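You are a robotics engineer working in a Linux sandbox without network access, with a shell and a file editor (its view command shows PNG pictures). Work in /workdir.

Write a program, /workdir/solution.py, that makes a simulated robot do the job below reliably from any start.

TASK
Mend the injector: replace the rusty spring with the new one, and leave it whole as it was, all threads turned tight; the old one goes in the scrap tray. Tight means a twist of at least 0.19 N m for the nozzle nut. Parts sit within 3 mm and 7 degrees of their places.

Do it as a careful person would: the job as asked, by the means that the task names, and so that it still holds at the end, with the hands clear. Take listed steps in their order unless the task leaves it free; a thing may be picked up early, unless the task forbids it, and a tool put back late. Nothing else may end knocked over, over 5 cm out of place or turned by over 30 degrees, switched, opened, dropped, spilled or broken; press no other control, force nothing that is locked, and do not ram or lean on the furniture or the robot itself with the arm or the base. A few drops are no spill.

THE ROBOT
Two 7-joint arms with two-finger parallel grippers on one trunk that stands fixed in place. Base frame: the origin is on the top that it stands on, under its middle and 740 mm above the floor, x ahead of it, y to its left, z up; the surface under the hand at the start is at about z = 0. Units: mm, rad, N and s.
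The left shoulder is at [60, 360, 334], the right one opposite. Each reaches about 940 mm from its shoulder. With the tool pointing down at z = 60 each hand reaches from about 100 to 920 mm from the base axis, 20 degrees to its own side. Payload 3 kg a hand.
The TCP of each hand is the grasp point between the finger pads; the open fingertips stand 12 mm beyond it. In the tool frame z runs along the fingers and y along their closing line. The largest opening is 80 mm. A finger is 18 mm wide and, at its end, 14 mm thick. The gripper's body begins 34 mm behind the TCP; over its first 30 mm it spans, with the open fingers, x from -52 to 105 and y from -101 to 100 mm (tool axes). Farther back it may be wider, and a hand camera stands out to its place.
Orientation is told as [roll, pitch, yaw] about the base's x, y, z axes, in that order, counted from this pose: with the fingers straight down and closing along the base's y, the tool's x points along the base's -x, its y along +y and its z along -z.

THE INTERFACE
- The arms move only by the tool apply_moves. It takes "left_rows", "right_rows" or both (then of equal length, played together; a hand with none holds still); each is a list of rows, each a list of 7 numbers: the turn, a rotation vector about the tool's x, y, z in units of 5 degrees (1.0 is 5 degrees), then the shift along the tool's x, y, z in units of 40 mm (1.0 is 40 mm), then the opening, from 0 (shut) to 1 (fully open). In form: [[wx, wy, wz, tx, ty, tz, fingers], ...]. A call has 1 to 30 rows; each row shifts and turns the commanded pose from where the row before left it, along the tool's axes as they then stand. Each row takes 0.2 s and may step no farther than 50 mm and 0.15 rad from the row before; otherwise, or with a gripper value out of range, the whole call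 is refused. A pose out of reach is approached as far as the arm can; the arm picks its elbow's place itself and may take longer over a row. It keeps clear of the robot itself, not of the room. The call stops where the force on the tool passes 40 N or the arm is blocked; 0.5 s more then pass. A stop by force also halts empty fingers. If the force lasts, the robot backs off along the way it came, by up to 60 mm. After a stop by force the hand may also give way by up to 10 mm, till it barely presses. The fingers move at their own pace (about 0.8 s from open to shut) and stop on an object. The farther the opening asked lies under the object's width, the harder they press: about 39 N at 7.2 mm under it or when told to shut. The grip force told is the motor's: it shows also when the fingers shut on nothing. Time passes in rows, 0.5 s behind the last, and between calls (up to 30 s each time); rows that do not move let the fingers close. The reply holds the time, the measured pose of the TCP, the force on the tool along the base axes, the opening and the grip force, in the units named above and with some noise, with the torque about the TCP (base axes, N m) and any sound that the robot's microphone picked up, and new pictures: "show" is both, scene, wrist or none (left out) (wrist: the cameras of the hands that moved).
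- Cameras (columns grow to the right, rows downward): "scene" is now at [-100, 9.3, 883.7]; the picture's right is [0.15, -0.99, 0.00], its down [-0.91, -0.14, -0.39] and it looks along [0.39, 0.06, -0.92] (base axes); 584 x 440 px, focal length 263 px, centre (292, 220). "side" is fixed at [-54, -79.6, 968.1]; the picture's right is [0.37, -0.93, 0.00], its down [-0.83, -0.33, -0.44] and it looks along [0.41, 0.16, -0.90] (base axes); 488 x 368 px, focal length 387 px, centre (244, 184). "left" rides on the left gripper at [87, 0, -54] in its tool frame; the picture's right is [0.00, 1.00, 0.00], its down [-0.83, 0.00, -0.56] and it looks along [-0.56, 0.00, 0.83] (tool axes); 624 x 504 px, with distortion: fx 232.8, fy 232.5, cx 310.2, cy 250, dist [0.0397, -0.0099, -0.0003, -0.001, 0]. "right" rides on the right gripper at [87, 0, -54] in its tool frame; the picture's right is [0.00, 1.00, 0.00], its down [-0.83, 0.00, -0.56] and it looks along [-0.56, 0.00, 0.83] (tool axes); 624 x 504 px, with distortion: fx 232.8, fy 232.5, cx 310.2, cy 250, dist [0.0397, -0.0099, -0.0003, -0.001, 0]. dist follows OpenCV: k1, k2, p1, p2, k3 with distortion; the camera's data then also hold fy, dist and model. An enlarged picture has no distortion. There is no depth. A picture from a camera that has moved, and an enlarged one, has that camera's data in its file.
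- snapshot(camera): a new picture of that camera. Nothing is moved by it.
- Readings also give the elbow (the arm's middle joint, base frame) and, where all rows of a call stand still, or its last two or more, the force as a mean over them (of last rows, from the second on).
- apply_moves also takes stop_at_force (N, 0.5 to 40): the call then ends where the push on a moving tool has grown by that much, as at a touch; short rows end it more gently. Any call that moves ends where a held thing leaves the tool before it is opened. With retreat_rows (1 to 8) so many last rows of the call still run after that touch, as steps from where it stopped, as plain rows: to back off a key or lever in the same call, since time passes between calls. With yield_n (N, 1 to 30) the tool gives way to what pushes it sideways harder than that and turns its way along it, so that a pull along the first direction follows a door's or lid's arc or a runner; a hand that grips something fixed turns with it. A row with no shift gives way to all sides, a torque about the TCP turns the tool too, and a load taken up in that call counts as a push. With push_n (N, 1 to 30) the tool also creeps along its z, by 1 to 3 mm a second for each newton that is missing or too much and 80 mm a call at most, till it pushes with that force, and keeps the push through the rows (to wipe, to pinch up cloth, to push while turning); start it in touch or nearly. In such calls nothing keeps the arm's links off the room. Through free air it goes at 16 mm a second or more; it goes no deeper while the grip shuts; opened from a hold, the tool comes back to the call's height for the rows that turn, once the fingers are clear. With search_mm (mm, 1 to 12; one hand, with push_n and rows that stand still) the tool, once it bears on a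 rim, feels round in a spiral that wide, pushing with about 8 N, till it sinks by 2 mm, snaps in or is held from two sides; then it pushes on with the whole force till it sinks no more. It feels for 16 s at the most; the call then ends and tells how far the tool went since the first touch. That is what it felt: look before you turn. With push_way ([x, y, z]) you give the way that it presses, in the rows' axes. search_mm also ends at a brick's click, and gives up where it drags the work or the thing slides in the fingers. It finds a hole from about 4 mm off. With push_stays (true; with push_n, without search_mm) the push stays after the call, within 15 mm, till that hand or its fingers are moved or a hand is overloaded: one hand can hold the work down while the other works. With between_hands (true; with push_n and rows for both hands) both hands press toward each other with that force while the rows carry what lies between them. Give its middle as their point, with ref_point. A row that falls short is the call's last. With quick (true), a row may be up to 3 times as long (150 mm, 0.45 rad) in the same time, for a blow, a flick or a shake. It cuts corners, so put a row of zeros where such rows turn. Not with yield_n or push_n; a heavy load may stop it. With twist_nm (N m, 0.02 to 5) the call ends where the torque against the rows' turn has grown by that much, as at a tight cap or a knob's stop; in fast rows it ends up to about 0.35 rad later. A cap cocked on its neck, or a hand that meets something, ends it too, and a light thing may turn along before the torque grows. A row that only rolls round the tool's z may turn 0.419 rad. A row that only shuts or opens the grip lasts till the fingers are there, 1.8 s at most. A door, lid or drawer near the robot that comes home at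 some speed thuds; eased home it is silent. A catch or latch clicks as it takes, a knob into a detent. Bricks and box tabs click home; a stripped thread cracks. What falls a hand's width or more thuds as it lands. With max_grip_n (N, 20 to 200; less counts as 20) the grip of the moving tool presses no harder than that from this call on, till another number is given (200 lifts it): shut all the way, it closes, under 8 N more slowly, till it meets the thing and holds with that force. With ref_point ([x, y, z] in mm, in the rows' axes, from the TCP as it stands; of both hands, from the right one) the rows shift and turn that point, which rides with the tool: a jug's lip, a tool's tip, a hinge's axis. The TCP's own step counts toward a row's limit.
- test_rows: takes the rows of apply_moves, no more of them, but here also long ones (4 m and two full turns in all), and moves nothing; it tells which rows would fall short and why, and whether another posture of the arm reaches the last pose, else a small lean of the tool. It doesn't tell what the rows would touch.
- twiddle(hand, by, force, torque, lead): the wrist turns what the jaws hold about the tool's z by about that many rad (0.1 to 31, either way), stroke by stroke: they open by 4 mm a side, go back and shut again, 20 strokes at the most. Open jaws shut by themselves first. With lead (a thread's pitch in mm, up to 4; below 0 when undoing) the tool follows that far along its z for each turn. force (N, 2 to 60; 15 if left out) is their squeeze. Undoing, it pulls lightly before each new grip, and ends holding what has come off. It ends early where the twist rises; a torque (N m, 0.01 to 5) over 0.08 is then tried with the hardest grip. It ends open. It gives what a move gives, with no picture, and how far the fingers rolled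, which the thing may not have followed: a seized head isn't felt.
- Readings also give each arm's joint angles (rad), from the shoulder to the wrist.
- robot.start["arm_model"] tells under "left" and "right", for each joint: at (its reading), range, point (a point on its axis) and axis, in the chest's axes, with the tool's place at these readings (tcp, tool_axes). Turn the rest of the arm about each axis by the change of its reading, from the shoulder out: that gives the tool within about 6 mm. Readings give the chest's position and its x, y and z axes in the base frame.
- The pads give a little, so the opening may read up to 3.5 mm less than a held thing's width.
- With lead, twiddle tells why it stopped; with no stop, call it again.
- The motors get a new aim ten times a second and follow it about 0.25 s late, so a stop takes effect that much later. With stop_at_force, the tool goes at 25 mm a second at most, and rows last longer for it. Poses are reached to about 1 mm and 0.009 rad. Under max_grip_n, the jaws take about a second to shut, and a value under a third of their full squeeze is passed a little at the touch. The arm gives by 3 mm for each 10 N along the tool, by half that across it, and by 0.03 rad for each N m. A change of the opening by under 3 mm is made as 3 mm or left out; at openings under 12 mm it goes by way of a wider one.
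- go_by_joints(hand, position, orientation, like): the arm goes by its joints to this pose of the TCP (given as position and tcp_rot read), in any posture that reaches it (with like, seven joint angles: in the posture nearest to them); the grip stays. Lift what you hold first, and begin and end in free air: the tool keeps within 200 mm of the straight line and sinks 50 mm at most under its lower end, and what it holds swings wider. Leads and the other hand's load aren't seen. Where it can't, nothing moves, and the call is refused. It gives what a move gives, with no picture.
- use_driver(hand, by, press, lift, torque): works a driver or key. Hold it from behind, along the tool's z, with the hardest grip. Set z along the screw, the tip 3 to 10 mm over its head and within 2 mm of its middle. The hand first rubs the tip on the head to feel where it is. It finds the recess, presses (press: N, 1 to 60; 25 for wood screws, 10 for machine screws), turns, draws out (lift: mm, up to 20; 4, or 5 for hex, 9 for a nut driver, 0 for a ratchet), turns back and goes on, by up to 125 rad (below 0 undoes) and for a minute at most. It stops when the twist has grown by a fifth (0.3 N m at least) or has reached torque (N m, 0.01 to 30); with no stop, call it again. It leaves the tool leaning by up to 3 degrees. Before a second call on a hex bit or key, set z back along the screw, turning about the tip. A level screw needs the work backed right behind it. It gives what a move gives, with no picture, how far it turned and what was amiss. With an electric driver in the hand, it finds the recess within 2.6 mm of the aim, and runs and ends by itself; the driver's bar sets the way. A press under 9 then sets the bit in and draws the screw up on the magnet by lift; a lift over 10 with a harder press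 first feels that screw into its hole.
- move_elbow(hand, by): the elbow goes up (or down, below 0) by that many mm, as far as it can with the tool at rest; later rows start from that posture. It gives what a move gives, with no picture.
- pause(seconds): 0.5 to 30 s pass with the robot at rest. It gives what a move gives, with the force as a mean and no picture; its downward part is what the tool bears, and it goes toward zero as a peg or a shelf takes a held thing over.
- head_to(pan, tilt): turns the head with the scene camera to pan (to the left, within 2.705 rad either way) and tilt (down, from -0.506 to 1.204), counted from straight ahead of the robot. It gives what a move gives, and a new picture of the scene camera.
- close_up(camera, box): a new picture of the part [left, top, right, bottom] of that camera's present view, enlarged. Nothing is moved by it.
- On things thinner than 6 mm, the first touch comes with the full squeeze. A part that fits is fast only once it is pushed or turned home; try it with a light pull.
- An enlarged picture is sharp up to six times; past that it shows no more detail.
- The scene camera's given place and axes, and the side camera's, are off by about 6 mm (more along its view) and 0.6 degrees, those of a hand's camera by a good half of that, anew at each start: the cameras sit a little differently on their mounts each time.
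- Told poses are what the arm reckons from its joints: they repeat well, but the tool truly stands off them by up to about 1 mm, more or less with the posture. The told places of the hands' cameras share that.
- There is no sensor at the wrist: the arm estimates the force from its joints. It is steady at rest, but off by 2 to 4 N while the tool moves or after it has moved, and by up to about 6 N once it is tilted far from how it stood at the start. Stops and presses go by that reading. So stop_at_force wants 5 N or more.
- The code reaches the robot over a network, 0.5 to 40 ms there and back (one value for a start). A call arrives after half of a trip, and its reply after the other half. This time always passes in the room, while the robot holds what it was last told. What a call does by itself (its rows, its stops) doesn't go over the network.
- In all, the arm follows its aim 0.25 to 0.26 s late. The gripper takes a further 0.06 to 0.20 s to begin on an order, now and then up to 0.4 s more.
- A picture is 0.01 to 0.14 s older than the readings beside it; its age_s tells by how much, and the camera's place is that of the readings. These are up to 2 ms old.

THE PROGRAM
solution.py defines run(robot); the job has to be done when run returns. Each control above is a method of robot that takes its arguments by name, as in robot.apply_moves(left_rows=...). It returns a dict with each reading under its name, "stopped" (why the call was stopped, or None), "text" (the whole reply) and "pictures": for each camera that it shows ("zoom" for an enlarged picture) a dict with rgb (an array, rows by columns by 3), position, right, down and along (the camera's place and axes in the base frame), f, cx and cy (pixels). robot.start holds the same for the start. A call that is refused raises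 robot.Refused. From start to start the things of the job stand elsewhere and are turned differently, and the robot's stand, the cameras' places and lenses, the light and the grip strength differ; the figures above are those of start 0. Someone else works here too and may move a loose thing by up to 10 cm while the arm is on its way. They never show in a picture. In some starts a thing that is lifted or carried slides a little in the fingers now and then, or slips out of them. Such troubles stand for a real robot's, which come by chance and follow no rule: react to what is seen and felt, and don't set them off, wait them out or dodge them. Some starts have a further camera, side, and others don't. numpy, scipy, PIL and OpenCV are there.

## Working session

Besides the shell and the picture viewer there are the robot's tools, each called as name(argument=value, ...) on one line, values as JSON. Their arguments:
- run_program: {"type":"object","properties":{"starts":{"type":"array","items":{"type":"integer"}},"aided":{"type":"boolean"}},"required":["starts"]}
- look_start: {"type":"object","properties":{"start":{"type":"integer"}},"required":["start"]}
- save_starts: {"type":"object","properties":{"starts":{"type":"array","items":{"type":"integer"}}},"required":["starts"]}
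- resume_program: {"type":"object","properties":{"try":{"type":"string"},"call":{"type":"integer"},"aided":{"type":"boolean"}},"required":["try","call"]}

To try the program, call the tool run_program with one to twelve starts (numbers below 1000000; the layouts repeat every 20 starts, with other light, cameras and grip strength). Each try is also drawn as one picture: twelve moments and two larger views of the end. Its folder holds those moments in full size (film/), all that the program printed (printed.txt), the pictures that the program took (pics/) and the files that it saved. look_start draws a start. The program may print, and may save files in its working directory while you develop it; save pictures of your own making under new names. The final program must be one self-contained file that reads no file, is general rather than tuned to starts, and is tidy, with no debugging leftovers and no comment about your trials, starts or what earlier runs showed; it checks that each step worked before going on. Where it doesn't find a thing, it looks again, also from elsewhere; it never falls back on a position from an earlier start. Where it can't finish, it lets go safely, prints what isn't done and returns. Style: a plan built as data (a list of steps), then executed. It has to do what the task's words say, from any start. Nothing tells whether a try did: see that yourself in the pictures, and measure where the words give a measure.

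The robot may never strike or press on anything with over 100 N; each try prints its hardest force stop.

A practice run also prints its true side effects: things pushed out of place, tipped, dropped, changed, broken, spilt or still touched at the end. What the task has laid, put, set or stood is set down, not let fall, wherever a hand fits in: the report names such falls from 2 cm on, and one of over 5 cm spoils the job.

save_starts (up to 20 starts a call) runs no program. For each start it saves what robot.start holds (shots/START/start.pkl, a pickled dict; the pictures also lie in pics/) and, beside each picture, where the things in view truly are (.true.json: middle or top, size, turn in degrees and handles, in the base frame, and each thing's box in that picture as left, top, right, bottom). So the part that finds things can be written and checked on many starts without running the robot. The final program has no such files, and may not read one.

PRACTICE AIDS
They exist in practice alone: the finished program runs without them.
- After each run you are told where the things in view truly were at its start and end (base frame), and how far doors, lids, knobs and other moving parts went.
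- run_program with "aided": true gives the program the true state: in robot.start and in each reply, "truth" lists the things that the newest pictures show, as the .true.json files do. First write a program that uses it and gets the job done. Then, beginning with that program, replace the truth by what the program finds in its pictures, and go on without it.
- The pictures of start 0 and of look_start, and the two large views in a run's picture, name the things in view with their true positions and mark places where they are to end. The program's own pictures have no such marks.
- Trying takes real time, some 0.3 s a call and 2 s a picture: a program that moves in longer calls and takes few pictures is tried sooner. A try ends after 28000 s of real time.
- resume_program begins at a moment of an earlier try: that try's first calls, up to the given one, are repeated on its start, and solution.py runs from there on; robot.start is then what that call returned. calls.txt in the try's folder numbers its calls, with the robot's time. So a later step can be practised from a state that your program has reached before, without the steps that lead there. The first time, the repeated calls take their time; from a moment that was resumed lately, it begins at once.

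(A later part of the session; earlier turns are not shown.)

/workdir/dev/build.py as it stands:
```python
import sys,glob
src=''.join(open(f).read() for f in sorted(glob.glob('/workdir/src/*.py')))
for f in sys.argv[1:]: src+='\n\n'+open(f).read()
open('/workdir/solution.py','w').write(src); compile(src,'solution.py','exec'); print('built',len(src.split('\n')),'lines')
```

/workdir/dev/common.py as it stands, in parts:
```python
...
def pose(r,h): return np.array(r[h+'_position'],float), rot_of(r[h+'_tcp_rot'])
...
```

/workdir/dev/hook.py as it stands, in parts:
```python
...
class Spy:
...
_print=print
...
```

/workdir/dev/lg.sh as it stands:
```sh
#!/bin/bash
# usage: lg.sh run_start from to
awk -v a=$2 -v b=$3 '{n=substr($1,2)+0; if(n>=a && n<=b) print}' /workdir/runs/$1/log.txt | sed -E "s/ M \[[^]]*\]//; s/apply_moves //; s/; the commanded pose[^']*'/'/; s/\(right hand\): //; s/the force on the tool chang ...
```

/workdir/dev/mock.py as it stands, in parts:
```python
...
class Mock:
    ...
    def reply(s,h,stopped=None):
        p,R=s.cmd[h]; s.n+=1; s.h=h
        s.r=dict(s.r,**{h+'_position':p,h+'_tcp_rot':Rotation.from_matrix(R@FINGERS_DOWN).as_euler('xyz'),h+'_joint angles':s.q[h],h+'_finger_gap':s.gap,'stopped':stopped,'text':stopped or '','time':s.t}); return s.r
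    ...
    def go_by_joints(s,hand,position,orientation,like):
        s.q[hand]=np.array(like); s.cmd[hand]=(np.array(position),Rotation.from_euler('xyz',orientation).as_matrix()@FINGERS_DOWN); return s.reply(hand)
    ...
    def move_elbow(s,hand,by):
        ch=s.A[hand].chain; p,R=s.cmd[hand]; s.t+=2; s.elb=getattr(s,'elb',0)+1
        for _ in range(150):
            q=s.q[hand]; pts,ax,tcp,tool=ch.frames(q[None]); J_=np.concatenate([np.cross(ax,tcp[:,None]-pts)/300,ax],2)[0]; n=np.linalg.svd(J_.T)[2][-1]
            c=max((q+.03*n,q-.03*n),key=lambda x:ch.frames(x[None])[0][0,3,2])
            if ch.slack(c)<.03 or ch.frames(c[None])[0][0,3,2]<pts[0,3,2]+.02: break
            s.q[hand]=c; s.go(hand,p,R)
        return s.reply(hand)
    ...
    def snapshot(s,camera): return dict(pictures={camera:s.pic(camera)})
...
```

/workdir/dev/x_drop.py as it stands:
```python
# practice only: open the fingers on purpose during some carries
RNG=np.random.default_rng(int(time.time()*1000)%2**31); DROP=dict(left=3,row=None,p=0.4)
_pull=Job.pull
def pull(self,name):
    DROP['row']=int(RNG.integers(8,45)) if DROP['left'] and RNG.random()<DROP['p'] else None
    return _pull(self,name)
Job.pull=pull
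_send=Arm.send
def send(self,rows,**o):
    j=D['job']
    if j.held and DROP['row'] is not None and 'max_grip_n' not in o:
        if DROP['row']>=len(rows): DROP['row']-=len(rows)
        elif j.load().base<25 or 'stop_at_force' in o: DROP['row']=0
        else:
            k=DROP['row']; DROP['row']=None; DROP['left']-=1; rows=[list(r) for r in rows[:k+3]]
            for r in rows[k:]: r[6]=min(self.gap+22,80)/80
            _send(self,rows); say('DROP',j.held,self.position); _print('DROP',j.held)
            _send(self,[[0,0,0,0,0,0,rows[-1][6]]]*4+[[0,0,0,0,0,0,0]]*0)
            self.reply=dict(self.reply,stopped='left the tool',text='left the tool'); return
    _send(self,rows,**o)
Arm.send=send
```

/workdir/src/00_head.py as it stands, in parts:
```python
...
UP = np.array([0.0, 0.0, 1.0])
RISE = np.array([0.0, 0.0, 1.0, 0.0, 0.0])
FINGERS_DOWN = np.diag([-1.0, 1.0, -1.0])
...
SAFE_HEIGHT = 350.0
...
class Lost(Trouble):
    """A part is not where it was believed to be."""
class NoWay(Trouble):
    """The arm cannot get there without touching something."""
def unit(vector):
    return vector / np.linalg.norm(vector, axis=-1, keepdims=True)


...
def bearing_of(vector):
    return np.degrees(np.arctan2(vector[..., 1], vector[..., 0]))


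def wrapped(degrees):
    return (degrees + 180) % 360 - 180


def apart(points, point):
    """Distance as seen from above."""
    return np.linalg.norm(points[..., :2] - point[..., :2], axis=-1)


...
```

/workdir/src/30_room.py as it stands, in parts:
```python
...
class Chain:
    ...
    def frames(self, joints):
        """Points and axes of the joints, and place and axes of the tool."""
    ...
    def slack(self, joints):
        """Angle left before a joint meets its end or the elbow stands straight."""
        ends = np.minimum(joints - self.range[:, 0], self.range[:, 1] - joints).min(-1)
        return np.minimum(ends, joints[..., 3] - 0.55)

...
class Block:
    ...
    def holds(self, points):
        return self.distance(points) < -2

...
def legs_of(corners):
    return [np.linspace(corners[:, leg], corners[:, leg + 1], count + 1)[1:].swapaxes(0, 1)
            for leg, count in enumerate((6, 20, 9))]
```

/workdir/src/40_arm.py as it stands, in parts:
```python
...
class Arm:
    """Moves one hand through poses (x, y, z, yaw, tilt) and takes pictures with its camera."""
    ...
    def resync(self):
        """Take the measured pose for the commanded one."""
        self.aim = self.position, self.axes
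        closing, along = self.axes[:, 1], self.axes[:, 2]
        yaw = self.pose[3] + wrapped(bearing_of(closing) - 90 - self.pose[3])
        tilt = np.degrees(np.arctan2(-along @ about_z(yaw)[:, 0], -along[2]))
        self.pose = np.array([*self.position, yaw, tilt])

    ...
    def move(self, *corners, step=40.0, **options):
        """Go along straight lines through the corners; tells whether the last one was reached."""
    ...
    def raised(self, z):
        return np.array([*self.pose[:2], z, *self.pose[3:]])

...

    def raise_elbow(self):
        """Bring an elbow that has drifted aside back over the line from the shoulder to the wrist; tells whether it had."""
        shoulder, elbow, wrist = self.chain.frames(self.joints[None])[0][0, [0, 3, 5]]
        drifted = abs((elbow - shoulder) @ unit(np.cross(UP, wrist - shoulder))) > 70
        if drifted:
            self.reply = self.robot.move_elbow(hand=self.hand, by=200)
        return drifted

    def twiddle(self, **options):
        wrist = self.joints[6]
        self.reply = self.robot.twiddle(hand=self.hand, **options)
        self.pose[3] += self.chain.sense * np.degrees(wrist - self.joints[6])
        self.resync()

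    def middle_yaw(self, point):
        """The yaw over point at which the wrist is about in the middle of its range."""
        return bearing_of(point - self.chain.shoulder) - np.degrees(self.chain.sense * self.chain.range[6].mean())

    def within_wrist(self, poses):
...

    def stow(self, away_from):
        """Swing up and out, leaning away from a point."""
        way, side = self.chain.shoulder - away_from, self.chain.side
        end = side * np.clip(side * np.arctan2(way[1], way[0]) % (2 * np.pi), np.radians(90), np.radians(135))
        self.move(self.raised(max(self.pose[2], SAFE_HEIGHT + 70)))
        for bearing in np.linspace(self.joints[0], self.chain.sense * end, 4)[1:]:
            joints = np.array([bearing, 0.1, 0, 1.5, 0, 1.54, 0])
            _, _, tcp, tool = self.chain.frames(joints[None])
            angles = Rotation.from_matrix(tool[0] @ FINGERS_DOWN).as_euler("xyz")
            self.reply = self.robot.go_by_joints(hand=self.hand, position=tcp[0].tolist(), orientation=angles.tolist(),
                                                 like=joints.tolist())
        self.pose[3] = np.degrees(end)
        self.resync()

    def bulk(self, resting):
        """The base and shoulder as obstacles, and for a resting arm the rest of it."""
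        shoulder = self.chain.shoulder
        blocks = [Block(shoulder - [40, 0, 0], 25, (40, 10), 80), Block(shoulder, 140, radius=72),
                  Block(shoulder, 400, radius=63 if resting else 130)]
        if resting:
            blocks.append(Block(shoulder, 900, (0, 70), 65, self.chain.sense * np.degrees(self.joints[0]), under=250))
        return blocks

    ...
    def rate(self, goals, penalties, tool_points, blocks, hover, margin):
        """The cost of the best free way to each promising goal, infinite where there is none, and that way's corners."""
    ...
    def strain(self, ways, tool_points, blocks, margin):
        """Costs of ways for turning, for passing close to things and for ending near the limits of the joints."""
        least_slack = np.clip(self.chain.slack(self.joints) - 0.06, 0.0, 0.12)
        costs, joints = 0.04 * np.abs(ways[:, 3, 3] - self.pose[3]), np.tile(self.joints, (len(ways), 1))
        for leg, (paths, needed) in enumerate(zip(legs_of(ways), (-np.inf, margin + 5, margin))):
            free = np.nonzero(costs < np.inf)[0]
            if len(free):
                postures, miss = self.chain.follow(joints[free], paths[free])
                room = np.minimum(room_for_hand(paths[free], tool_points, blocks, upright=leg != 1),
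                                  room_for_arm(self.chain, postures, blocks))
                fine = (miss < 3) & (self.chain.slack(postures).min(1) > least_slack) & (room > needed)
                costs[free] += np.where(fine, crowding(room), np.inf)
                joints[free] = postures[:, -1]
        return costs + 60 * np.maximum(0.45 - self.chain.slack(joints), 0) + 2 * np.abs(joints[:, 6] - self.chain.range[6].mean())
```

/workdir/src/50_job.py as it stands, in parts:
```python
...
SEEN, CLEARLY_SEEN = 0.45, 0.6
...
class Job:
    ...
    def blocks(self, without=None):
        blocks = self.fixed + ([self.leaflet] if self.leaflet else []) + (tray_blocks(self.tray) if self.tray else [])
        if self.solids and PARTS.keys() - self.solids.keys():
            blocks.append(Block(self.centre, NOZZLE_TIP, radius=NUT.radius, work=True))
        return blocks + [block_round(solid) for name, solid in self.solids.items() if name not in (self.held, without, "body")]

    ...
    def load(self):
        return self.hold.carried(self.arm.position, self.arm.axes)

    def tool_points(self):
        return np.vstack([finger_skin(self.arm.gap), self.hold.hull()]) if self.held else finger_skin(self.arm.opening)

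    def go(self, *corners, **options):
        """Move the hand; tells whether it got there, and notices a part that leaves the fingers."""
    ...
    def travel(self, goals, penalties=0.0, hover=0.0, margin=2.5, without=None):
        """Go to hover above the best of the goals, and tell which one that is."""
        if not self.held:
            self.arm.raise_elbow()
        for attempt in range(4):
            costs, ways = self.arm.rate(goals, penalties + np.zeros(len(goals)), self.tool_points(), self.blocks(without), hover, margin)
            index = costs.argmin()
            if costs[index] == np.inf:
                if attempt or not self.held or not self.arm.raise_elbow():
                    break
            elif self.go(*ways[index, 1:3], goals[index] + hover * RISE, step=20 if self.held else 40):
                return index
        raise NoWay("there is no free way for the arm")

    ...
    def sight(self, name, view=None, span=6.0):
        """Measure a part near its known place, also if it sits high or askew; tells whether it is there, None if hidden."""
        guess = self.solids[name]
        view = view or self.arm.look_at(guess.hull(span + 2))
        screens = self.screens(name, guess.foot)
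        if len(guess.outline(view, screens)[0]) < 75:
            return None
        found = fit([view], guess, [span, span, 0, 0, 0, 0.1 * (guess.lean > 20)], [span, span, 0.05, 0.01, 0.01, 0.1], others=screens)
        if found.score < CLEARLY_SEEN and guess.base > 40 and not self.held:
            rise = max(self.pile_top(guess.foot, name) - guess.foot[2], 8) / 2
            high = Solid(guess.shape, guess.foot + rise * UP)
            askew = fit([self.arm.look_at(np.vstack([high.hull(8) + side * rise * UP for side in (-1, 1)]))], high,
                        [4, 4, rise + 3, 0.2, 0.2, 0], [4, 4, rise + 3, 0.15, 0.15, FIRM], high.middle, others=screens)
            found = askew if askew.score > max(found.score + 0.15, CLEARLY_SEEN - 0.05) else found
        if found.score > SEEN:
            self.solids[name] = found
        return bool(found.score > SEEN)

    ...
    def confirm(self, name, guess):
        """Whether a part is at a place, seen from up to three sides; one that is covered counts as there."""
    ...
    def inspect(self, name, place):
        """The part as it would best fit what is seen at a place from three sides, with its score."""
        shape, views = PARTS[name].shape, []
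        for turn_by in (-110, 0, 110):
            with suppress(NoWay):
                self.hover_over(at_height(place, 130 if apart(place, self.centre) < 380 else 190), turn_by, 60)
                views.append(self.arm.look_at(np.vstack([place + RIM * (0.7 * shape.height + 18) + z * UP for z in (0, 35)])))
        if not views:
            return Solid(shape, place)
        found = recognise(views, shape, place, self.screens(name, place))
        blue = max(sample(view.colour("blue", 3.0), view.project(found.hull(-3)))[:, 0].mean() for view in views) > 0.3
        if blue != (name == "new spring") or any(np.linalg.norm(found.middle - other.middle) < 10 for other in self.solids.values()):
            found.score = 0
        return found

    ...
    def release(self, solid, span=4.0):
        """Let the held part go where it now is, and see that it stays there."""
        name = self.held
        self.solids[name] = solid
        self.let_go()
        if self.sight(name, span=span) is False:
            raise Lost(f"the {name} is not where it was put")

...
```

```bash
cd /workdir && dev/lg.sh 023_start10 177 215 170 | grep -vE "recognise"; cat runs/023_start10/printed.txt | cut -c1-200
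```

```text
177 inspect ('nozzle', ([207.8, 180.1, 0. ]), ([208.4, 179.5, 19.8]), 0, np.float64(0.69))
177 >> Step: set the spring cage aside.
177 take spring cage
177 rate [304.6 129.9 123. 198.5 0. ] z [198. 198.] room [52, 55, 34] slack 0.81 cost 9 q [ 36. 21. 27. 127. -17. 35. -123.]
179 fit#61 sight spring cage 0.86 [304.7 130.4 96. ] moved [0.1 0.6 0. ] lean 0.4 ERR [-0.5 0.3 -0. ] 0
181 {'sf': 9} [304.5, 130.4, 123.1] F [-0.5, -3.6, 0.9] gap 44.7 0.1 
182 grip [304.5, 130.4, 123.1] F [-0.5, -3.4, 0.9] gap 27.5 43.2 
183 {'sf': 20} [304.4, 130.2, 194.7] F [-0.4, -1.9, -3.6] gap 27.8 43.2 
184 fit#62 sight_held spring cage 0.75 [304.2 130.4 168. ] moved [ 0.3 0.2 -0. ] lean 0.0 ERR [-0.8 0.3 0. ] 0
184 fit#63 sight_held spring cage 0.75 [304.1 130.3 168. ] moved [0.2 0.1 8.9] lean 0.0 ERR [-0.9 0.3 0. ] 0
184 sight_held (([ 0.5, -0.1, 27.1]), ([ -0.2, -0. , -57.3]))
184 set_down
184 rate [247.9 324.1 27.1 179.6 0. ] z [195. 195.] room [112, 29, 33] slack 0.77 cost 28 q [ 59. 55. 20. 84. -23. 45. -93.]
186 fit#64 sight_held spring cage 0.78 [247.5 324.3 39.1] moved [-0.1 -0. -0.1] lean 0.0 ERR [-1.5 0.3 0.1] 0
186 sight_held (([ 0.4, -0. , 27.2]), ([ -0.2, -0.1, -57.3]))
188 {'sf': 9} [248.0, 324.3, 32.7] F [-0.4, -2.1, -0.2] gap 27.8 42.8 
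189 {'sf': 9} [248.1, 324.4, 27.1] F [-0.5, -1.0, -0.3] gap 27.8 43.2 
189 let_go
190 grip [248.1, 324.4, 27.0] F [-0.7, -1.0, 0.6] gap 39.7 0.1 
192 fit#65 sight spring cage 0.88 [248.2 324. 0. ] moved [-0.4 -0.4 0. ] lean 0.2 ERR [-0.9 0. 0. ] 0
192 >> Step: rest the spring seat on the nut.
192 take nozzle nut
192 rate [354.2 217.9 18.5 5.2 45. ] z [72. 72.] room [35, 19, 7] slack 0.62 cost 100 q [53. 63. 1. 67. 31. 84. 35.]
194 fit#66 sight nozzle nut 0.80 [293.2 220.9 16.6] moved [ 1. -0.1 -1.4] lean 88.5 ERR [-0.3 -0.1 -0.4] 90
196 {'sf': 9} [355.3, 218.0, 19.3] F [-1.4, -1.1, 0.8] gap 55.7 0.0 
197 grip [355.3, 218.4, 19.8] F [-1.3, 1.3, 2.8] gap 36.0 42.7 
198 {'sf': 20} [355.7, 217.6, 37.1] F [-2.3, -1.9, -5.8] gap 36.0 42.0 
199 fit#67 sight_held nozzle nut 0.78 [293.6 211.5 38.2] moved [ 0.2 -0.3 3.5] lean 92.1 ERR [-0.1 0.3 -0.2] 94
199 sight_held (([44.4, -0.3, 43.3]), ([-41.8, 0.1, -39.2]))
199 set_down
199 rate [ 89.3 183.3 62. 147. -47. ] z [132. 132.] room [17, 27, 44] slack 0.67 cost 41 q [ 15. 58. 59. 135. 6. 6. -96.]
202 fit#68 sight_held nozzle nut 0.78 [ 89.2 183.2 41.4] moved [ 0.4 -0.5 0.1] lean 0.9 ERR [-0.2 0.6 0.9] 2
202 sight_held (([44.7, -0.1, 42.8]), ([-42.4, -0. , -38.5]))
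204 {'sf': 9} [89.5, 183.8, 66.9] F [-1.7, -2.2, -1.7] gap 36.0 43.3 
205 {'sf': 9} [89.5, 184.0, 63.0] F [-3.6, -2.6, 3.7] gap 36.0 42.9 
205 let_go
206 grip [89.5, 184.0, 63.2] F [-1.0, -1.8, -1.4] gap 47.8 0.1 
208 fit#69 sight nozzle nut 0.42 [ 87.6 184.4 0. ] moved [-0.9 -0.1 0. ] lean 0.2 ERR [-1.2 1.3 -0.5] 0
208 >> Taking stock: the nozzle nut is not where it was put.
208 take_stock
210 grip [88.8, 183.4, 137.1] F [-1.2, -1.8, -0.8] gap 69.9 0.1 
212 move_elbow {'hand': 'right', 'by': 200} [88.8, 183.6, 300.5] F [0.1, -2.3, -1.0] gap 69.9 0.1  [ -33. 7. 112. 133. 57. 46. -109.]
212 rate ('NO WAY', ([280.2, 131.4, 350. , -9.2, 0. ]), 1, ([ -33. , 6.6, 111.8, 133.3, 56.6, 45.6, -109.1]))
212 >> Stopped: there is no free way for the arm. Not done: rest the spring seat on the nut; put the rusty spring in the scrap tray; fit the new spring; fit the spring se
212 let_go
DROP nozzle nut
Taking stock: the nozzle nut is not in the fingers.
DROP nozzle nut
Taking stock: the nozzle nut is not in the fingers.
DROP nozzle
Taking stock: the nozzle is not in the fingers.
Taking stock: the nozzle nut is not where it was put.
Stopped: there is no free way for the arm. Not done: rest the spring seat on the nut; put the rusty spring in the scrap tray; fit the new spring; fit the spring seat; fit the spring cage; fit the nozz
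real 726 cpu 117 MB 402
```

```bash
cd /workdir && dev/lg.sh 023_start12 60 240 190 | grep -vE "recognise|rate \[|search" | cut -c1-170; ls runs/023_start12/ runs/023_start12/film
```

```text
61 fit#18 sight spring cage 0.82 [204.7 229.3 96. ] moved [-0.3 -0.6 0. ] lean 0.3 ERR [-0.4 -0.7 0. ] 0
63 {'sf': 9} [204.4, 229.4, 122.8] F [0.2, -0.2, 1.6] gap 45.2 0.0 
64 grip [204.5, 229.4, 122.8] F [0.6, 0.3, 1.2] gap 27.5 41.1 
65 {'sf': 20} [204.8, 229.4, 194.2] F [1.1, -0.2, 0.2] gap 27.7 41.3 
66 fit#19 sight_held spring cage 0.78 [204.9 229. 167.5] moved [0.2 0.2 0.2] lean 0.0 ERR [-0.2 -0.1 -0.5] 0
66 sight_held (([ 0.4, -0.3, 26.6]), ([ -0.1, -0.1, -57.3]))
66 set_down
67 TRUTH spring seat [278.0, 238.0, 13.0] 91
67 {} [226.7, 241.0, 194.5] F [-0.5, -1.0, 1.2] gap 49.6 0.1 ['heard: thud']
67 DROP spring cage [226.7 241. 194.5]
69 grip [227.2, 241.4, 194.8] F [-0.3, -0.1, 1.5] gap 0.0 32.0 
69 >> Taking stock: the spring cage is not in the fingers.
69 take_stock
71 grip [227.3, 240.7, 224.8] F [1.7, -0.3, 0.7] gap 69.7 0.1 
78 confirm nozzle nut
80 fit#20 sight nozzle nut 0.82 [328.7 203.6 0. ] moved [-0.3 0. 0. ] lean 0.3 ERR [-0.2 0.4 -0.5] 0
80 confirm nozzle
82 fit#21 sight nozzle 0.79 [329.3 43.6 -0. ] moved [-0.2 0.4 -0. ] lean 0.3 ERR [ 0.3 -0.5 -0.5] 0
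82 confirm spring cage
84 fit#22 sight spring cage 0.25 [210.5 223.2 96. ] moved [ 5.9 -6.1 -0. ] lean 0.1 ERR [-67.5 -26.8 106. ] 90
85 fit#23 sight spring cage 0.53 [204.3 231.6 89.6] moved [ -0.4 2.3 -33.4] lean 21.3 ERR [-69.4 -26. 97.9] 90
87 fit#24 sight spring cage 0.25 [199.3 223.1 96. ] moved [-5.4 -6.2 0. ] lean 0.3 ERR [-78.8 -26.9 106. ] 90
88 fit#25 sight spring cage 0.49 [207.2 229.2 87.9] moved [ 2.5 -0.1 -35.1] lean 23.4 ERR [-78.7 -26.2 95.9] 90
90 fit#26 sight spring cage 0.22 [211.1 230.6 96. ] moved [6.4 1.3 0. ] lean 0.8 ERR [-67.2 -19.4 106. ] 90
91 fit#27 sight spring cage 0.49 [202.2 229. 86.7] moved [ -2.5 -0.3 -36.3] lean 17.5 ERR [-68.9 -18.9 95.6] 90
91 confirm spring cage
93 fit#28 sight spring cage 0.23 [210.7 223.3 96. ] moved [ 6.1 -6. 0. ] lean 0.3 ERR [-67.3 -26.8 106. ] 90
94 fit#29 sight spring cage 0.39 [207.2 230.1 91. ] moved [ 2.5 0.8 -32. ] lean 20.0 ERR [-66.1 -26.6 99.6] 90
96 fit#30 sight spring cage 0.23 [199.2 226.2 96. ] moved [-5.5 -3.1 0. ] lean 0.0 ERR [-78.8 -23.8 106. ] 90
97 fit#31 sight spring cage 0.48 [207.1 229.3 88.2] moved [ 2.4 -0. -34.9] lean 23.8 ERR [-78.8 -26.3 96.1] 90
99 fit#32 sight spring cage 0.22 [210.9 230.5 96. ] moved [6.2 1.2 0. ] lean 0.5 ERR [-67.3 -19.5 106. ] 90
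100 fit#33 sight spring cage 0.52 [201.3 229.1 85.2] moved [ -3.4 -0.2 -37.8] lean 17.6 ERR [-69.7 -19.1 94.1] 90
100 confirm spring seat
102 fit#34 sight spring seat 0.02 [207.6 236. 120. ] moved [2.6 6. 0. ] lean 0.1
103 fit#35 sight spring seat 0.16 [196.2 234.2 131.1] moved [-8.8 4.3 7.1] lean 23.7
105 fit#36 sight spring seat 0.10 [210.7 230. 120. ] moved [5.7 0.1 0. ] lean 0.1 ERR [-66.3 -8. 122. ] 91
106 fit#37 sight spring seat 0.14 [210.3 230.3 126.5] moved [5.3 0.4 2.5] lean 7.8 ERR [-67.8 -9.5 128.4] 91
108 fit#38 sight spring seat 0.03 [201. 224.1 120. ] moved [-4. -5.9 0. ] lean 0.0
109 fit#39 sight spring seat 0.05 [200.7 231.3 128.4] moved [-4.3 1.4 4.4] lean 3.2
109 confirm new spring
111 fit#40 sight new spring 0.83 [156.4 228.3 -0. ] moved [-0.5 -0.1 -0. ] lean 0.4 ERR [-0.5 0.2 -0. ] 0
111 confirm rusty spring
113 fit#41 sight rusty spring 0.12 [209.9 226.9 96. ] moved [ 5. -3. -0.] lean 0.2 ERR [-44. -28.1 96. ] 180
114 fit#42 sight new spring 0.13 [210. 231.4 89.9] moved [ 5. 1.5 -10.1] lean 18.0 ERR [48.4 2.9 89.2] 0
116 fit#43 sight new spring 0.11 [200.9 227. 96. ] moved [-4.1 -2.9 -0. ] lean 0.1 ERR [43.9 -1. 96. ] 0
117 fit#44 sight new spring 0.18 [196.6 226.1 99.5] moved [-8.4 -3.8 -0.5] lean 19.7 ERR [43.2 1.6 98.6] 0
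119 fit#45 sight rusty spring 0.09 [209.6 232.9 96. ] moved [ 4.7 3. -0. ] lean 0.1 ERR [-44.3 -22.1 96. ] 180
120 fit#46 sight rusty spring 0.14 [213.7 227.2 92. ] moved [ 8.7 -2.7 -8. ] lean 14.0 ERR [-43.7 -29.1 91.5] 180
120 seek spring cage
126 inspect ('spring cage', ([265.2, 253.4, 0. ]), ([278.1, 249.8, 13.1]), 90, np.float64(0.75))
126 confirm spring seat
128 fit#53 sight spring seat 0.13 [324.3 198.4 75. ] moved [-4.6 -4.8 -0. ] lean 0.0 ERR [ 47.3 -39.6 77. ] 91
129 fit#54 sight spring seat 0.19 [323.2 197.9 77.9] moved [-5.6 -5.3 -1.1] lean 17.7 ERR [ 50.2 -42.3 79.2] 91
131 fit#55 sight spring seat 0.17 [328. 196.9 75. ] moved [-0.8 -6.3 0. ] lean 0.3
132 fit#56 sight spring seat 0.19 [329.2 194.6 77. ] moved [ 0.3 -8.7 -2. ] lean 22.3
135 fit#57 sight spring seat 0.15 [326.6 209.4 75. ] moved [-2.2 6.2 0. ] lean 0.1 ERR [ 49.6 -28.6 77. ] 91
136 fit#58 sight spring seat 0.16 [326. 204.8 76.2] moved [-2.9 1.5 -2.9] lean 17.7 ERR [ 52.4 -30.3 77.4] 91
136 seek spring seat
142 inspect ('spring seat', ([317.2, 241.4, 0. ]), ([301.2, 240.6, 13.1]), 43, np.float64(0.14))
148 inspect ('spring seat', ([249.2, 257.4, 0. ]), ([253. , 254.3, 22.2]), 17, np.float64(0.33))
155 inspect ('spring seat', ([173.2, 315.4, 0. ]), ([163.6, 335.5, 13.3]), 45, np.float64(0.09))
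162 inspect ('spring seat', ([183.2, 97.4, 0. ]), ([171.7, 93.6, 13.5]), 44, np.float64(0.15))
167 move_elbow {'hand': 'right', 'by': 200} [307.5, 167.8, 130.5] F [1.2, -0.5, 0.9] gap 69.7 0.0  [ 35. 26. 30. 120. -20. 39. -54.]
169 inspect ('spring seat', ([247.2, 227.4, 0. ]), ([237.3, 227.6, 13.3]), 44, np.float64(0.18))
170 move_elbow {'hand': 'right', 'by': 200} [307.1, 227.1, 130.1] F [0.3, -0.5, 0.9] gap 69.7 0.1  [ 42. 34. 28. 107. -21. 44. -132.]
176 inspect ('spring seat', ([183.2, 127.4, 0. ]), ([198.4, 140. , 13.1]), 44, np.float64(0.1))
182 inspect ('spring seat', ([279.2, 211.4, 0. ]), ([279.2, 231.2, 13.5]), 44, np.float64(0.3))
188 inspect ('spring seat', ([327.2, 167.4, 0. ]), ([329.2, 188. , 13.3]), 43, np.float64(0.17))
194 inspect ('spring seat', ([187.2, 251.4, 0. ]), ([192.4, 265. , 15.3]), 2, np.float64(0.59))
194 seek rusty spring
200 inspect ('rusty spring', ([317.2, 241.4, 0. ]), ([303. , 246.2, 9.2]), 89, np.float64(0.27))
201 move_elbow {'hand': 'right', 'by': 200} [316.9, 241.5, 129.6] F [0.5, -0.2, 1.3] gap 69.7 0.0  [ 43. 36. 27. 103. -21. 46. -142.]
207 inspect ('rusty spring', ([249.2, 257.4, 0. ]), ([254.2, 255. , 15.6]), 0, np.float64(0.69))
207 >> Step: put the rusty spring in the scrap tray.
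207 take rusty spring
207 rate ('NO WAY', ([254.2, 255. , 21.6, -32.5, -32. ]), 369, ([ 44.7, 37.7, 26.4, 99.7, -21.7, 47.7, -131.7]))
207 rate ('NO WAY', ([254.2, 255. , 21.6, -32.5, -32. ]), 369, ([ 44.7, 37.7, 26.4, 99.7, -21.7, 47.7, -131.7]))
212 {'sf': 9} [253.7, 255.1, 19.2] F [0.5, -0.2, 2.0] gap 36.7 0.1 
213 grip [253.7, 254.9, 19.1] F [0.6, -1.4, 1.6] gap 19.9 40.9 
214 {'sf': 20} [254.0, 254.9, 36.5] F [0.5, 0.0, 1.9] gap 19.9 40.9 
215 fit#165 sight_held rusty spring 0.04 [253. 255.4 17.4] moved [-1.8 0.5 -0.1] lean 0.0 ERR [-1.2 0.4 -0.5] 180
215 fit#166 sight_held rusty spring 0.05 [254.6 255.1 3.5] moved [-0.1 0.1 -5.1] lean 0.0 ERR [ 0.5 0. -14.5] 180
215 fit#167 sight_held rusty spring 0.04 [262.4 254.5 -1.9] moved [ 7.7 -0.4 -10.5] lean 14.4 ERR [ 4.7 -0.4 -20.4] 180
215 sight_held (([-0.6, 0. , 18.6]), ([ 0.3, -0. , -57.3]))
220 {'sf': 9} [196.9, 43.6, 22.7] F [0.6, -0.1, 2.6] gap 19.9 40.5 
220 let_go
221 grip [196.9, 43.5, 21.9] F [0.3, -0.1, 1.4] gap 32.0 0.0 
223 fit#168 sight rusty spring 0.75 [196.8 43.7 4. ] moved [-0.3 -0.5 -0. ] lean 0.2 ERR [-0.3 -0.3 -0. ] 180
223 >> Step: fit the new spring.
223 take new spring
223 rate ('NO WAY', ([156.5, 228.2, 20.9, -24.3, -32. ]), 1107, ([ 85.9, 14.1, -12.3, 150.6, 11.1, 15.6, -7.9]))
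223 rate ('NO WAY', ([156.5, 228.2, 20.9, -24.3, -32. ]), 1107, ([ 85.9, 14.1, -12.3, 150.6, 11.1, 15.6, -7.9]))
224 {} [159.5, 216.1, 97.0] F [-0.9, 0.3, 0.8] gap 36.9 0.0 ["right hand out of reach, approached as far as the arm can: row 16 (row 16: the arm would meet the robot's bo
225 {} [159.4, 216.8, 96.7] F [-0.6, -1.5, 1.6] gap 36.9 0.0 ["right hand out of reach, approached as far as the arm can: row 1 (row 1: the arm would meet the robot's bod
226 {} [159.1, 216.9, 96.3] F [-1.0, -1.3, 1.5] gap 36.9 0.0 ["right hand out of reach, approached as far as the arm can: row 1 (row 1: the arm would meet the robot's bod
227 {} [159.1, 216.9, 96.3] F [-0.8, -1.4, 1.4] gap 36.9 0.0 ["right hand out of reach, approached as far as the arm can: row 1 (row 1: the arm would meet the robot's bod
228 {} [159.2, 216.9, 96.3] F [-0.9, -1.2, 1.5] gap 29.9 0.2 ["right hand out of reach, approached as far as the arm can: row 1 (row 1: the arm would meet the robot's bod
229 {} [159.1, 216.9, 96.3] F [-0.9, -1.3, 1.2] gap 29.9 0.0 ["right hand out of reach, approached as far as the arm can: row 1 (row 1: the arm would meet the robot's bod
230 {} [159.1, 216.9, 96.3] F [-0.9, -1.4, 1.4] gap 29.9 0.1 ["right hand out of reach, approached as far as the arm can: row 1 (row 1: the arm would meet the robot's bod
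231 {} [159.1, 216.9, 96.3] F [-0.9, -1.4, 1.5] gap 29.9 0.0 ["right hand out of reach, approached as far as the arm can: row 1 (row 1: the arm would meet the robot's bod
231 rake new spring
231 rate ('NO WAY', ([140.6, 256.1, 20.8, -24.3, -30. ]), 3024, ([ 77. , 27.1, 3.2, 119.5, -2.5, 33.7, -89.7]))
231 >> Stopped: there is no free way for the arm. Not done: fit the new spring; fit the spring seat; fit the spring cage; fit the nozzle; set the nozzle nut on its thread
231 let_go
runs/023_start12/:
calls.txt
film
film.png
fits.pkl
log.txt
pics
printed.txt
solution.py

runs/023_start12/film:
00_0s.png
01_17s.png
02_38s.png
03_114s.png
04_218s.png
05_259s.png
06_307s.png
07_374s.png
08_460s.png
09_540s.png
10_651s.png
11_762s.png
```

```bash
cd /workdir && grep -n "hardest" runs/023_start2/log.txt | head -2 | cut -c1-420; dev/lg.sh 023_start2 370 400 200 | grep -vE "recognise|search" | cut -c1-200
```

```text
517:[399 1002s]   apply_moves {'stop_at_force': 9} [595.2, -129.8, 154.3] F [-1.2, 0.2, -3.7] M [0.24, -0.11, 0.13] gap 36.7 40.0 ['stops so far: 1, the hardest at 40 N', 'stopped in row 11 (right hand): the force on the tool passed its limit at 40 N (the readings are from after the stop); the commanded pose is now the measured one']
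519:[400 1004s]   apply_moves {'max_grip_n': 40} [595.2, -129.8, 154.3] F [-1.3, -0.3, -0.2] M [0.07, -0.15, 0.12] gap 48.8 0.1 ['stops so far: 1, the hardest at 40 N']
370 grip [612.8, -295.1, 17.6] F [-0.5, -0.2, -2.7] gap 25.0 39.8 
371 {'sf': 20} [612.4, -295.4, 35.6] F [-0.7, 0.8, -7.1] gap 25.0 39.6 
372 fit#149 sight_held nozzle 0.65 [ 601.7 -284.4 34.4] moved [-0.1 -0.5 -0.2] lean 110.1 ERR [-0.2 -1.1 0.7] 111
372 fit#150 sight_held nozzle 0.65 [ 601.7 -284.3 34.5] moved [-0.1 -0.5 8.9] lean 110.0 ERR [-0.2 -1. 0.8] 111
372 fit#151 sight_held nozzle 0.69 [ 602. -284.7 32.1] moved [ 0.3 -0.9 6.5] lean 112.9 ERR [-0.1 -1.1 -2.5] 111
372 sight_held (([10.1, -0.4, 12. ]), ([-51.9, -0.1, -24.4]))
372 fit_on spring cage
372 rate [ 590.3 -135.6 158.3 53.2 -64.8] z [213. 213.] room [79, 104, 53] slack 0.53 cost 22 q [-117. -23. 134. 137. 132. 55. -145.]
375 fit#152 sight_held nozzle 0.64 [ 594. -130.4 169.6] moved [0.3 0.4 0.2] lean 0.7 ERR [0. 0.3 1.1] 1
375 fit#153 sight_held nozzle 0.64 [ 594. -130.4 169.7] moved [0.3 0.4 9.2] lean 0.8 ERR [0. 0.3 1.2] 1
375 fit#154 sight_held nozzle 0.68 [ 594.8 -129.4 170.7] moved [ 1.1 1.4 10.2] lean 1.9 ERR [1.3 2. 2.1] 1
375 sight_held (([ 9.8, -0.4, 12.4]), ([-51.8, -0.3, -24.5]))
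375 fit#155 sight spring cage 0.48 [ 591.3 -133.5 96. ] moved [-3. -2.8 0. ] lean 0.7 ERR [-3.4 -3.4 0. ] 0
377 fit#156 sight_held nozzle 0.64 [ 591.7 -133.1 168.9] moved [0.1 0.2 0.1] lean 0.0 ERR [-0.3 0.8 0.4] 1
377 fit#157 sight_held nozzle 0.64 [ 591.7 -133.1 168.9] moved [0.1 0.2 9.1] lean 0.0 ERR [-0.3 0.8 0.4] 1
377 fit#158 sight_held nozzle 0.68 [ 592.4 -132.2 169.8] moved [ 0.8 1. 10. ] lean 2.1 ERR [0.9 2.3 1.3] 1
377 sight_held (([ 9.6, -0.4, 12.5]), ([-51.8, -0.3, -24.5]))
377 fit#159 sight spring cage 0.60 [ 592.4 -132.9 96. ] moved [1.1 0.6 0. ] lean 1.1 ERR [-2.1 -2.8 0. ] 0
379 {'sf': 9} [589.0, -137.8, 163.9] F [-1.3, -0.4, -3.8] gap 25.0 40.0 ["stopped in row 5 FORCE's line, as far along as the tool got"]
381 fit#160 sight_held nozzle 0.65 [ 592.5 -133.2 169.4] moved [0.1 0.1 0.4] lean 0.0 ERR [0.6 0.6 0.9] 1
381 fit#161 sight_held nozzle 0.66 [ 592.6 -133.1 169.6] moved [0.2 0.2 9.6] lean 0.0 ERR [0.8 0.9 1.1] 1
381 fit#162 sight_held nozzle 0.67 [ 593.2 -132.5 170. ] moved [ 0.8 0.8 10. ] lean 0.0 ERR [1.4 1.6 1.5] 1
381 sight_held (([ 9.2, -0.4, 12.5]), ([-51.7, -0.2, -24.7]))
381 fit#163 sight spring cage 0.67 [ 593.1 -131.8 96.1] moved [0.6 1.2 0.1] lean 1.9 ERR [-1.2 -1.4 0.1] 0
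383 {'sf': 9} [590.1, -135.9, 158.7] F [-0.8, 0.7, -0.4] gap 25.0 39.9 
383 let_go
384 grip [590.1, -135.8, 157.4] F [0.3, 0.7, -3.0] gap 37.1 0.0 
386 fit#164 sight nozzle 0.29 [ 594.3 -130.6 144. ] moved [-0.1 0.4 -0. ] lean 0.7 ERR [ 0.1 0.2 -0.5] 0
387 fit#165 sight nozzle 0.64 [ 594.5 -130.4 144.9] moved [ 0. 0.6 -3.1] lean 0.4 ERR [0.4 0.6 0.4] 0
387 >> Step: set the nozzle nut on its thread.
387 take nozzle nut
387 rate [ 719.3 -177.1 63. 45.5 0. ] z [232. 232.] room [102, 53, 28] slack 0.61 cost 13 q [-124. -61. 129. 91. 55. 56. -58.]
389 fit#166 sight nozzle nut 0.82 [ 720. -176.6 0. ] moved [0.7 0.4 0. ] lean 0.2 ERR [ 0.9 0.3 -0.5] 0
391 {'sf': 9} [720.3, -176.4, 62.8] F [0.3, 0.8, 0.4] gap 55.0 0.1 
392 grip [720.3, -176.3, 62.9] F [-0.1, 1.5, 0.7] gap 36.7 39.6 
393 {'sf': 20} [719.7, -176.8, 80.5] F [-1.2, -0.7, -4.1] gap 36.7 40.5 
394 fit#167 sight_held nozzle nut 0.82 [ 719.4 -177.3 17.7] moved [ 0.5 -0.3 0.1] lean 0.9 ERR [ 0.2 -0.5 0.2] 0
394 sight_held (([ 0.3, -0.6, 62.7]), ([ 0.2, 0.1, -57.3]))
394 fit_on nozzle
394 rate [ 594.2 -129.9 154. 38.3 0. ] z [265. 265.] room [39, 29, 14] slack 0.84 cost 31 q [-97. -41. 116. 117. 48. 53. -46.]
396 fit#168 sight_held nozzle nut 0.80 [ 594. -130.7 202.8] moved [-0.1 0. 0.1] lean 1.3 ERR [-0.1 -0.7 0.3] 0
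396 sight_held (([ 0.3, -0.5, 62.6]), ([ 0.3, 0.1, -57.3]))
396 fit#169 sight nozzle 0.62 [ 594.1 -131.2 144.9] moved [-0.4 -0.9 -0. ] lean 0.6 ERR [-0.1 -0.2 0.4] 0
398 {'sf': 9} [594.1, -130.0, 177.2] F [0.2, 0.3, -2.8] gap 36.7 39.8 
399 {'sf': 9} [595.2, -129.8, 154.3] F [-1.2, 0.2, -3.7] gap 36.7 40.0 ['stops so far: 1, the hardest at 40 N', 'stopped in row 11 the force on the tool passed its limit at 40 N (the readings are from
399 let_go
400 grip [595.2, -129.8, 154.3] F [-1.3, -0.3, -0.2] gap 48.8 0.1 ['stops so far: 1, the hardest at 40 N']
```

```bash
cd /workdir && cp -r src dev/src_023 && python3 - <<'EOF'
import re
p='src/40_arm.py'; s=open(p).read()
old=s[s.index('    def raise_elbow(self):'):s.index('    def twiddle(self')]
new='''    def raise_elbow(self):
        """Bring an elbow that has drifted aside back over the line from the shoulder to the wrist; tells whether it had."""
        shoulder, elbow, wrist = self.chain.frames(self.joints[None])[0][0, [0, 3, 5]]
        drifted = abs((elbow - shoulder) @ unit(np.cross(UP, wrist - shoulder))) > 70
        if drifted:
            self.reply = self.robot.move_elbow(hand=self.hand, by=200)
        return drifted

    def untwist(self):
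        """Turn back, high above the bench, an upper arm that has worked itself round; tells whether it had."""
        twisted = abs(self.joints[2]) > 1.35
        if twisted:
            bearing = np.clip(bearing_of(self.position - self.chain.shoulder), -65, 65)
            self.move(self.raised(max(self.pose[2], SAFE_HEIGHT)), np.array([*self.high_posture(bearing)[1], bearing, 0]))
            self.swing_to(bearing)
        return twisted

'''
s=s.replace(old,new)
old=s[s.index('    def stow(self'):s.index('    def bulk(self')]
new='''    def high_posture(self, bearing):
        """Joints, TCP and tool axes with the upper arm upright and the hand at a bearing from the shoulder."""
        joints = np.array([self.chain.sense * np.radians(bearing), 0.1, 0, 1.5, 0, 1.54, 0])
        _, _, tcp, tool = self.chain.frames(joints[None])
        return joints, tcp[0], tool[0]

    def swing_to(self, bearing):
        joints, tcp, tool = self.high_posture(bearing)
        angles = Rotation.from_matrix(tool @ FINGERS_DOWN).as_euler("xyz")
        self.reply = self.robot.go_by_joints(hand=self.hand, position=tcp.tolist(), orientation=angles.tolist(), like=joints.tolist())
        self.pose[3] = bearing
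        self.resync()

    def stow(self, away_from):
        """Swing up and out, leaning away from a point."""
        side = self.chain.side
        end = side * np.clip(side * bearing_of(self.chain.shoulder - away_from) % 360, 90, 135)
        self.move(self.raised(max(self.pose[2], SAFE_HEIGHT + 70)))
        for bearing in np.linspace(self.chain.sense * np.degrees(self.joints[0]), end, 4)[1:]:
            self.swing_to(bearing)

'''
s=s.replace(old,new)
old=s[s.index('        least_slack = np.clip'):s.index('            free = np.nonzero(costs')]
new='''        present = min(self.chain.slack(self.joints) - 0.08, 0.12)
        costs, joints = 0.04 * np.abs(ways[:, 3, 3] - self.pose[3]), np.tile(self.joints, (len(ways), 1))
        needs = [(-np.inf, present - 0.3), (margin + 5, present), (margin, 0.12)]
        for leg, (paths, (least_room, least_slack)) in enumerate(zip(legs_of(ways), needs)):
'''
s=s.replace(old,new).replace('(room > needed)','(room > least_room)')
open(p,'w').write(s)

p='src/50_job.py'; s=open(p).read()
old=s[s.index('        if not self.held:\n            self.arm.raise_elbow()'):s.index('        raise NoWay("there is no free way for the arm")')]
new='''        if not self.held and not self.arm.untwist():
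            self.arm.raise_elbow()
        penalties = penalties + np.zeros(len(goals))
        for attempt in range(4):
            costs, ways = self.arm.rate(goals, penalties, self.tool_points(), self.blocks(without), hover, margin)
            index = costs.argmin()
            if costs[index] == np.inf:
                if attempt or not self.held or not (self.arm.untwist() or self.arm.raise_elbow()):
                    break
            elif self.go(*ways[index, 1:3], goals[index] + hover * RISE, step=20 if self.held else 40):
                return index
            else:
                penalties += 60 * (np.linalg.norm(goals - goals[index], axis=1) < 20)
'''
s=s.replace(old,new)
s=s.replace('''        if self.sight(name, span=span) is False:
            raise Lost(f"the {name} is not where it was put")''','''        if self.sight(name, span=span) is False and not self.confirm(name, solid):
            raise Lost(f"the {name} is not where it was put")''')
s=s.replace('''        if found.score > SEEN:
            self.solids[name] = found
        return bool(found.score > SEEN)''','''        if found.score > (CLEARLY_SEEN if self.held and apart(found.top, guess.top) > 1.5 else SEEN):
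            self.solids[name] = found
        return bool(found.score > SEEN)''')
s=s.replace('''        if blue != (name == "new spring") or any(np.linalg.norm(found.middle - other.middle) < 10 for other in self.solids.values()):
            found.score = 0''','''        taken = [np.linalg.norm(found.middle - other.middle) < 10 for other in self.solids.values()]
        if blue != (name == "new spring") or any(taken) or any(block.holds(found.middle) for block in self.fixed):
            found.score = 0''')
open(p,'w').write(s)
EOF
grep -n "needs\|present" src/40_arm.py; sed -n 1,30p dev/lib.py; grep -n "" runs/023_start2/calls.txt | sed -n 345,356p
```

```text
191:        present = min(self.chain.slack(self.joints) - 0.08, 0.12)
193:        needs = [(-np.inf, present - 0.3), (margin + 5, present), (margin, 0.12)]
194:        for leg, (paths, (least_room, least_slack)) in enumerate(zip(legs_of(ways), needs)):
import sys,pickle,glob,time,json; sys.path.insert(0,"/workdir/dev")
for f in sorted(glob.glob('/workdir/src/*.py')): exec(compile(open(f).read(),f,'exec'))
from PIL import Image,ImageDraw
np.set_printoptions(suppress=True,linewidth=200,precision=2)
def overlay(v,solids,others=(),col=(0,255,0),im=None):
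    im=v.rgb.copy() if im is None else im
    for s in solids:
        P,T=s.outline(v,others,1.2)
        for u in v.project(P): im[int(round(u[1])):int(round(u[1]))+2,int(round(u[0])):int(round(u[0]))+2]=col
    return im
def sheet(ims,cols=4,w=468,out='/tmp/m.png',labels=None):
    h=int(w*ims[0].shape[0]/ims[0].shape[1]); W=Image.new('RGB',(w*cols,h*((len(ims)+cols-1)//cols)))
    for i,m in enumerate(ims):
        m=Image.fromarray(m).resize((w,h),Image.LANCZOS)
        if labels: ImageDraw.Draw(m).text((3,3),str(labels[i]),fill=(255,0,255))
        W.paste(m,(w*(i%cols),h*(i//cols)))
    W.save(out)
class Fake:
    def __init__(s,start): s.start=start
def surveys():
    for f in sorted(glob.glob('/workdir/runs/01[345]_*/survey.pkl'),key=lambda f:int(f.split('start')[1].split('/')[0])):
        yield int(f.split('start')[1].split('/')[0]),pickle.load(open(f,'rb'))
def dec(d):
    v=View.__new__(View); v.__dict__.update(d); v.maps={}; v.rgb=cv2.imdecode(d['picture']['rgb'],1); return v
SH={'nozzle nut':NUT,'nozzle':NOZZLE,'spring cage':CAGE,'spring seat':SEAT,'new spring':SPRING,'rusty spring':SPRING,'body':BODY}
345:345 873.5 s move_elbow
346:346 878.3 s apply_moves
347:347 878.3 s close_up
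348:348 884.5 s apply_moves
349:349 884.5 s close_up
350:350 886.1 s move_elbow
351:351 895.1 s apply_moves
352:352 895.1 s close_up
353:353 902.6 s apply_moves
354:354 902.6 s close_up
355:355 906.3 s apply_moves
356:356 906.3 s close_up
```

```bash
cd /workdir && python3 - <<'EOF'
p='src/40_arm.py'; s=open(p).read()
s=s.replace("present = min(self.chain.slack(self.joints) - 0.08, 0.12)","present = min(self.chain.slack(self.joints) - 0.15, 0.12)").replace("(-np.inf, present - 0.3)","(-np.inf, present)")
open(p,'w').write(s)
EOF
cat > dev/x_untwist.py <<'EOF'
def run(robot):
    r=robot.snapshot(camera='right'); st=pickle.load(open('/workdir/shots/2/start.pkl','rb'))
    robot.start=dict(st,**{k:v for k,v in robot.start.items() if k!='pictures'})
    sp=Spy(robot); a=Arm(sp,'right'); a.opening=70
    a.pose[3]=a.middle_yaw(a.position)+wrapped(a.pose[3]-a.middle_yaw(a.position))
    _print(a.pose,np.degrees(a.joints).round(),a.reply['time']); _print(a.untwist(),a.pose,np.degrees(a.joints).round(),a.reply['time'],a.reply['text'][-300:])
EOF
python3 dev/build.py dev/hook.py dev/x_untwist.py; ls shots | head -30 | tr '\n' ' '
```

```text
built 1761 lines
0 1 10 11 12 13 14 15 16 17 18 19 2 3 4 5 6 7 8 9 
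```

resume_program(try="023_start2", call=352)

```text
start 2: the program ran to its end; ended at 904 s after 3 calls; force stops 0; side effects: none; picture: runs/024_start2/film.png
truly, at the start (base frame, mm): new spring middle [766.0, -77.0, 15.0], turned 95.0 degrees; nozzle middle [595.0, -130.0, 164.0], turned 90.0 degrees; nozzle nut middle [595.0, -130.0, 126.0], turned 90.0 degrees; scrap tray top [521.0, 12.0, 4.0], turned 55.0 degrees; scrap tray middle [521.0, 12.0, 14.0], turned 55.0 degrees; leaflet middle [309.0, -225.0, 133.0], turned 93.0 degrees; carton middle [318.0, 231.0, 23.0], turned 87.0 degrees
truly, at the end (base frame, mm): new spring middle [595.0, -130.0, 111.0], turned 99.0 degrees; spring cage middle [595.0, -130.0, 120.0], turned 67.0 degrees; nozzle middle [614.0, -297.0, 10.0], turned 148.0 degrees; nozzle nut middle [719.0, -177.0, 41.0], turned 24.0 degrees; rusty spring middle [521.0, 6.0, 19.0], turned 143.0 degrees; scrap tray top [521.0, 12.0, 4.0], turned 55.0 degrees
[727.2  -3.7 129.4 -36.8   0. ] [-140.  -53.  162.   70.   17.   60.   57.] 895.1
True [578.7 -82.9 504.9  28.1  -0.2] [22.  6.  7. 86. -1. 88.  0.] 903.7 [0.43, -0.01, 0.05]
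right_finger_gap: 69.4
right_grasp_force: 0.1
right_joint angles: [0.38, 0.098, 0.119, 1.503, -0.01, 1.538, 0.007]
right_elbow: [161.2, -309.0, 640.0]
chest position: [0.0, -0.1, 334.0]
chest axes: [[1.0, 0.0, 0.0], [0.0, 1.0, 0.0], [0.0, 0.0, 1.0]]
head pan, tilt: [0.291, 0.988]
```

```bash
cd /workdir && export OMP_NUM_THREADS=1 && (python3 dev/mock.py 12 | tail -8 | cut -c1-160 & SEED=1 python3 dev/mock.py 7 | tail -8 | cut -c1-160; wait); python3 dev/build.py dev/hook.py dev/x_drop.py
```

```text
start 12
   take None [157. 228.  27. 178.   0.] z [97. 97.] room [40, 8, 4] slack [0.99] cost 97.0
The injector is mended.
   sim 618 calls 187 elbow 1 cpu 39 MB 212 q3,q5 max [0.74 0.62]
   no way take None [ 463. -135.   17.   74.  -30.]
   no way take None [ 463. -135.   17.   82.  -30.]
   no way take None [ 463. -135.   17.   58.  -30.]
   take None [ 467. -133.   16.  -12.   20.] z [198. 198.] room [123, 66, 4] slack [0.77] cost 86.0
   take None [ 603. -341.   17.   14.   45.] z [61. 62.] room [84, 28, 27] slack [0.78] cost 80.0
   fit_on nozzle [ 592. -135.  159.   53.  -66.] z [212. 212.] room [59, 103, 51] slack [0.62] cost 20.0
The injector is mended.
   sim 706 calls 240 elbow 0 cpu 71 MB 289 q3,q5 max [0.59 2.24]
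built 1776 lines
```

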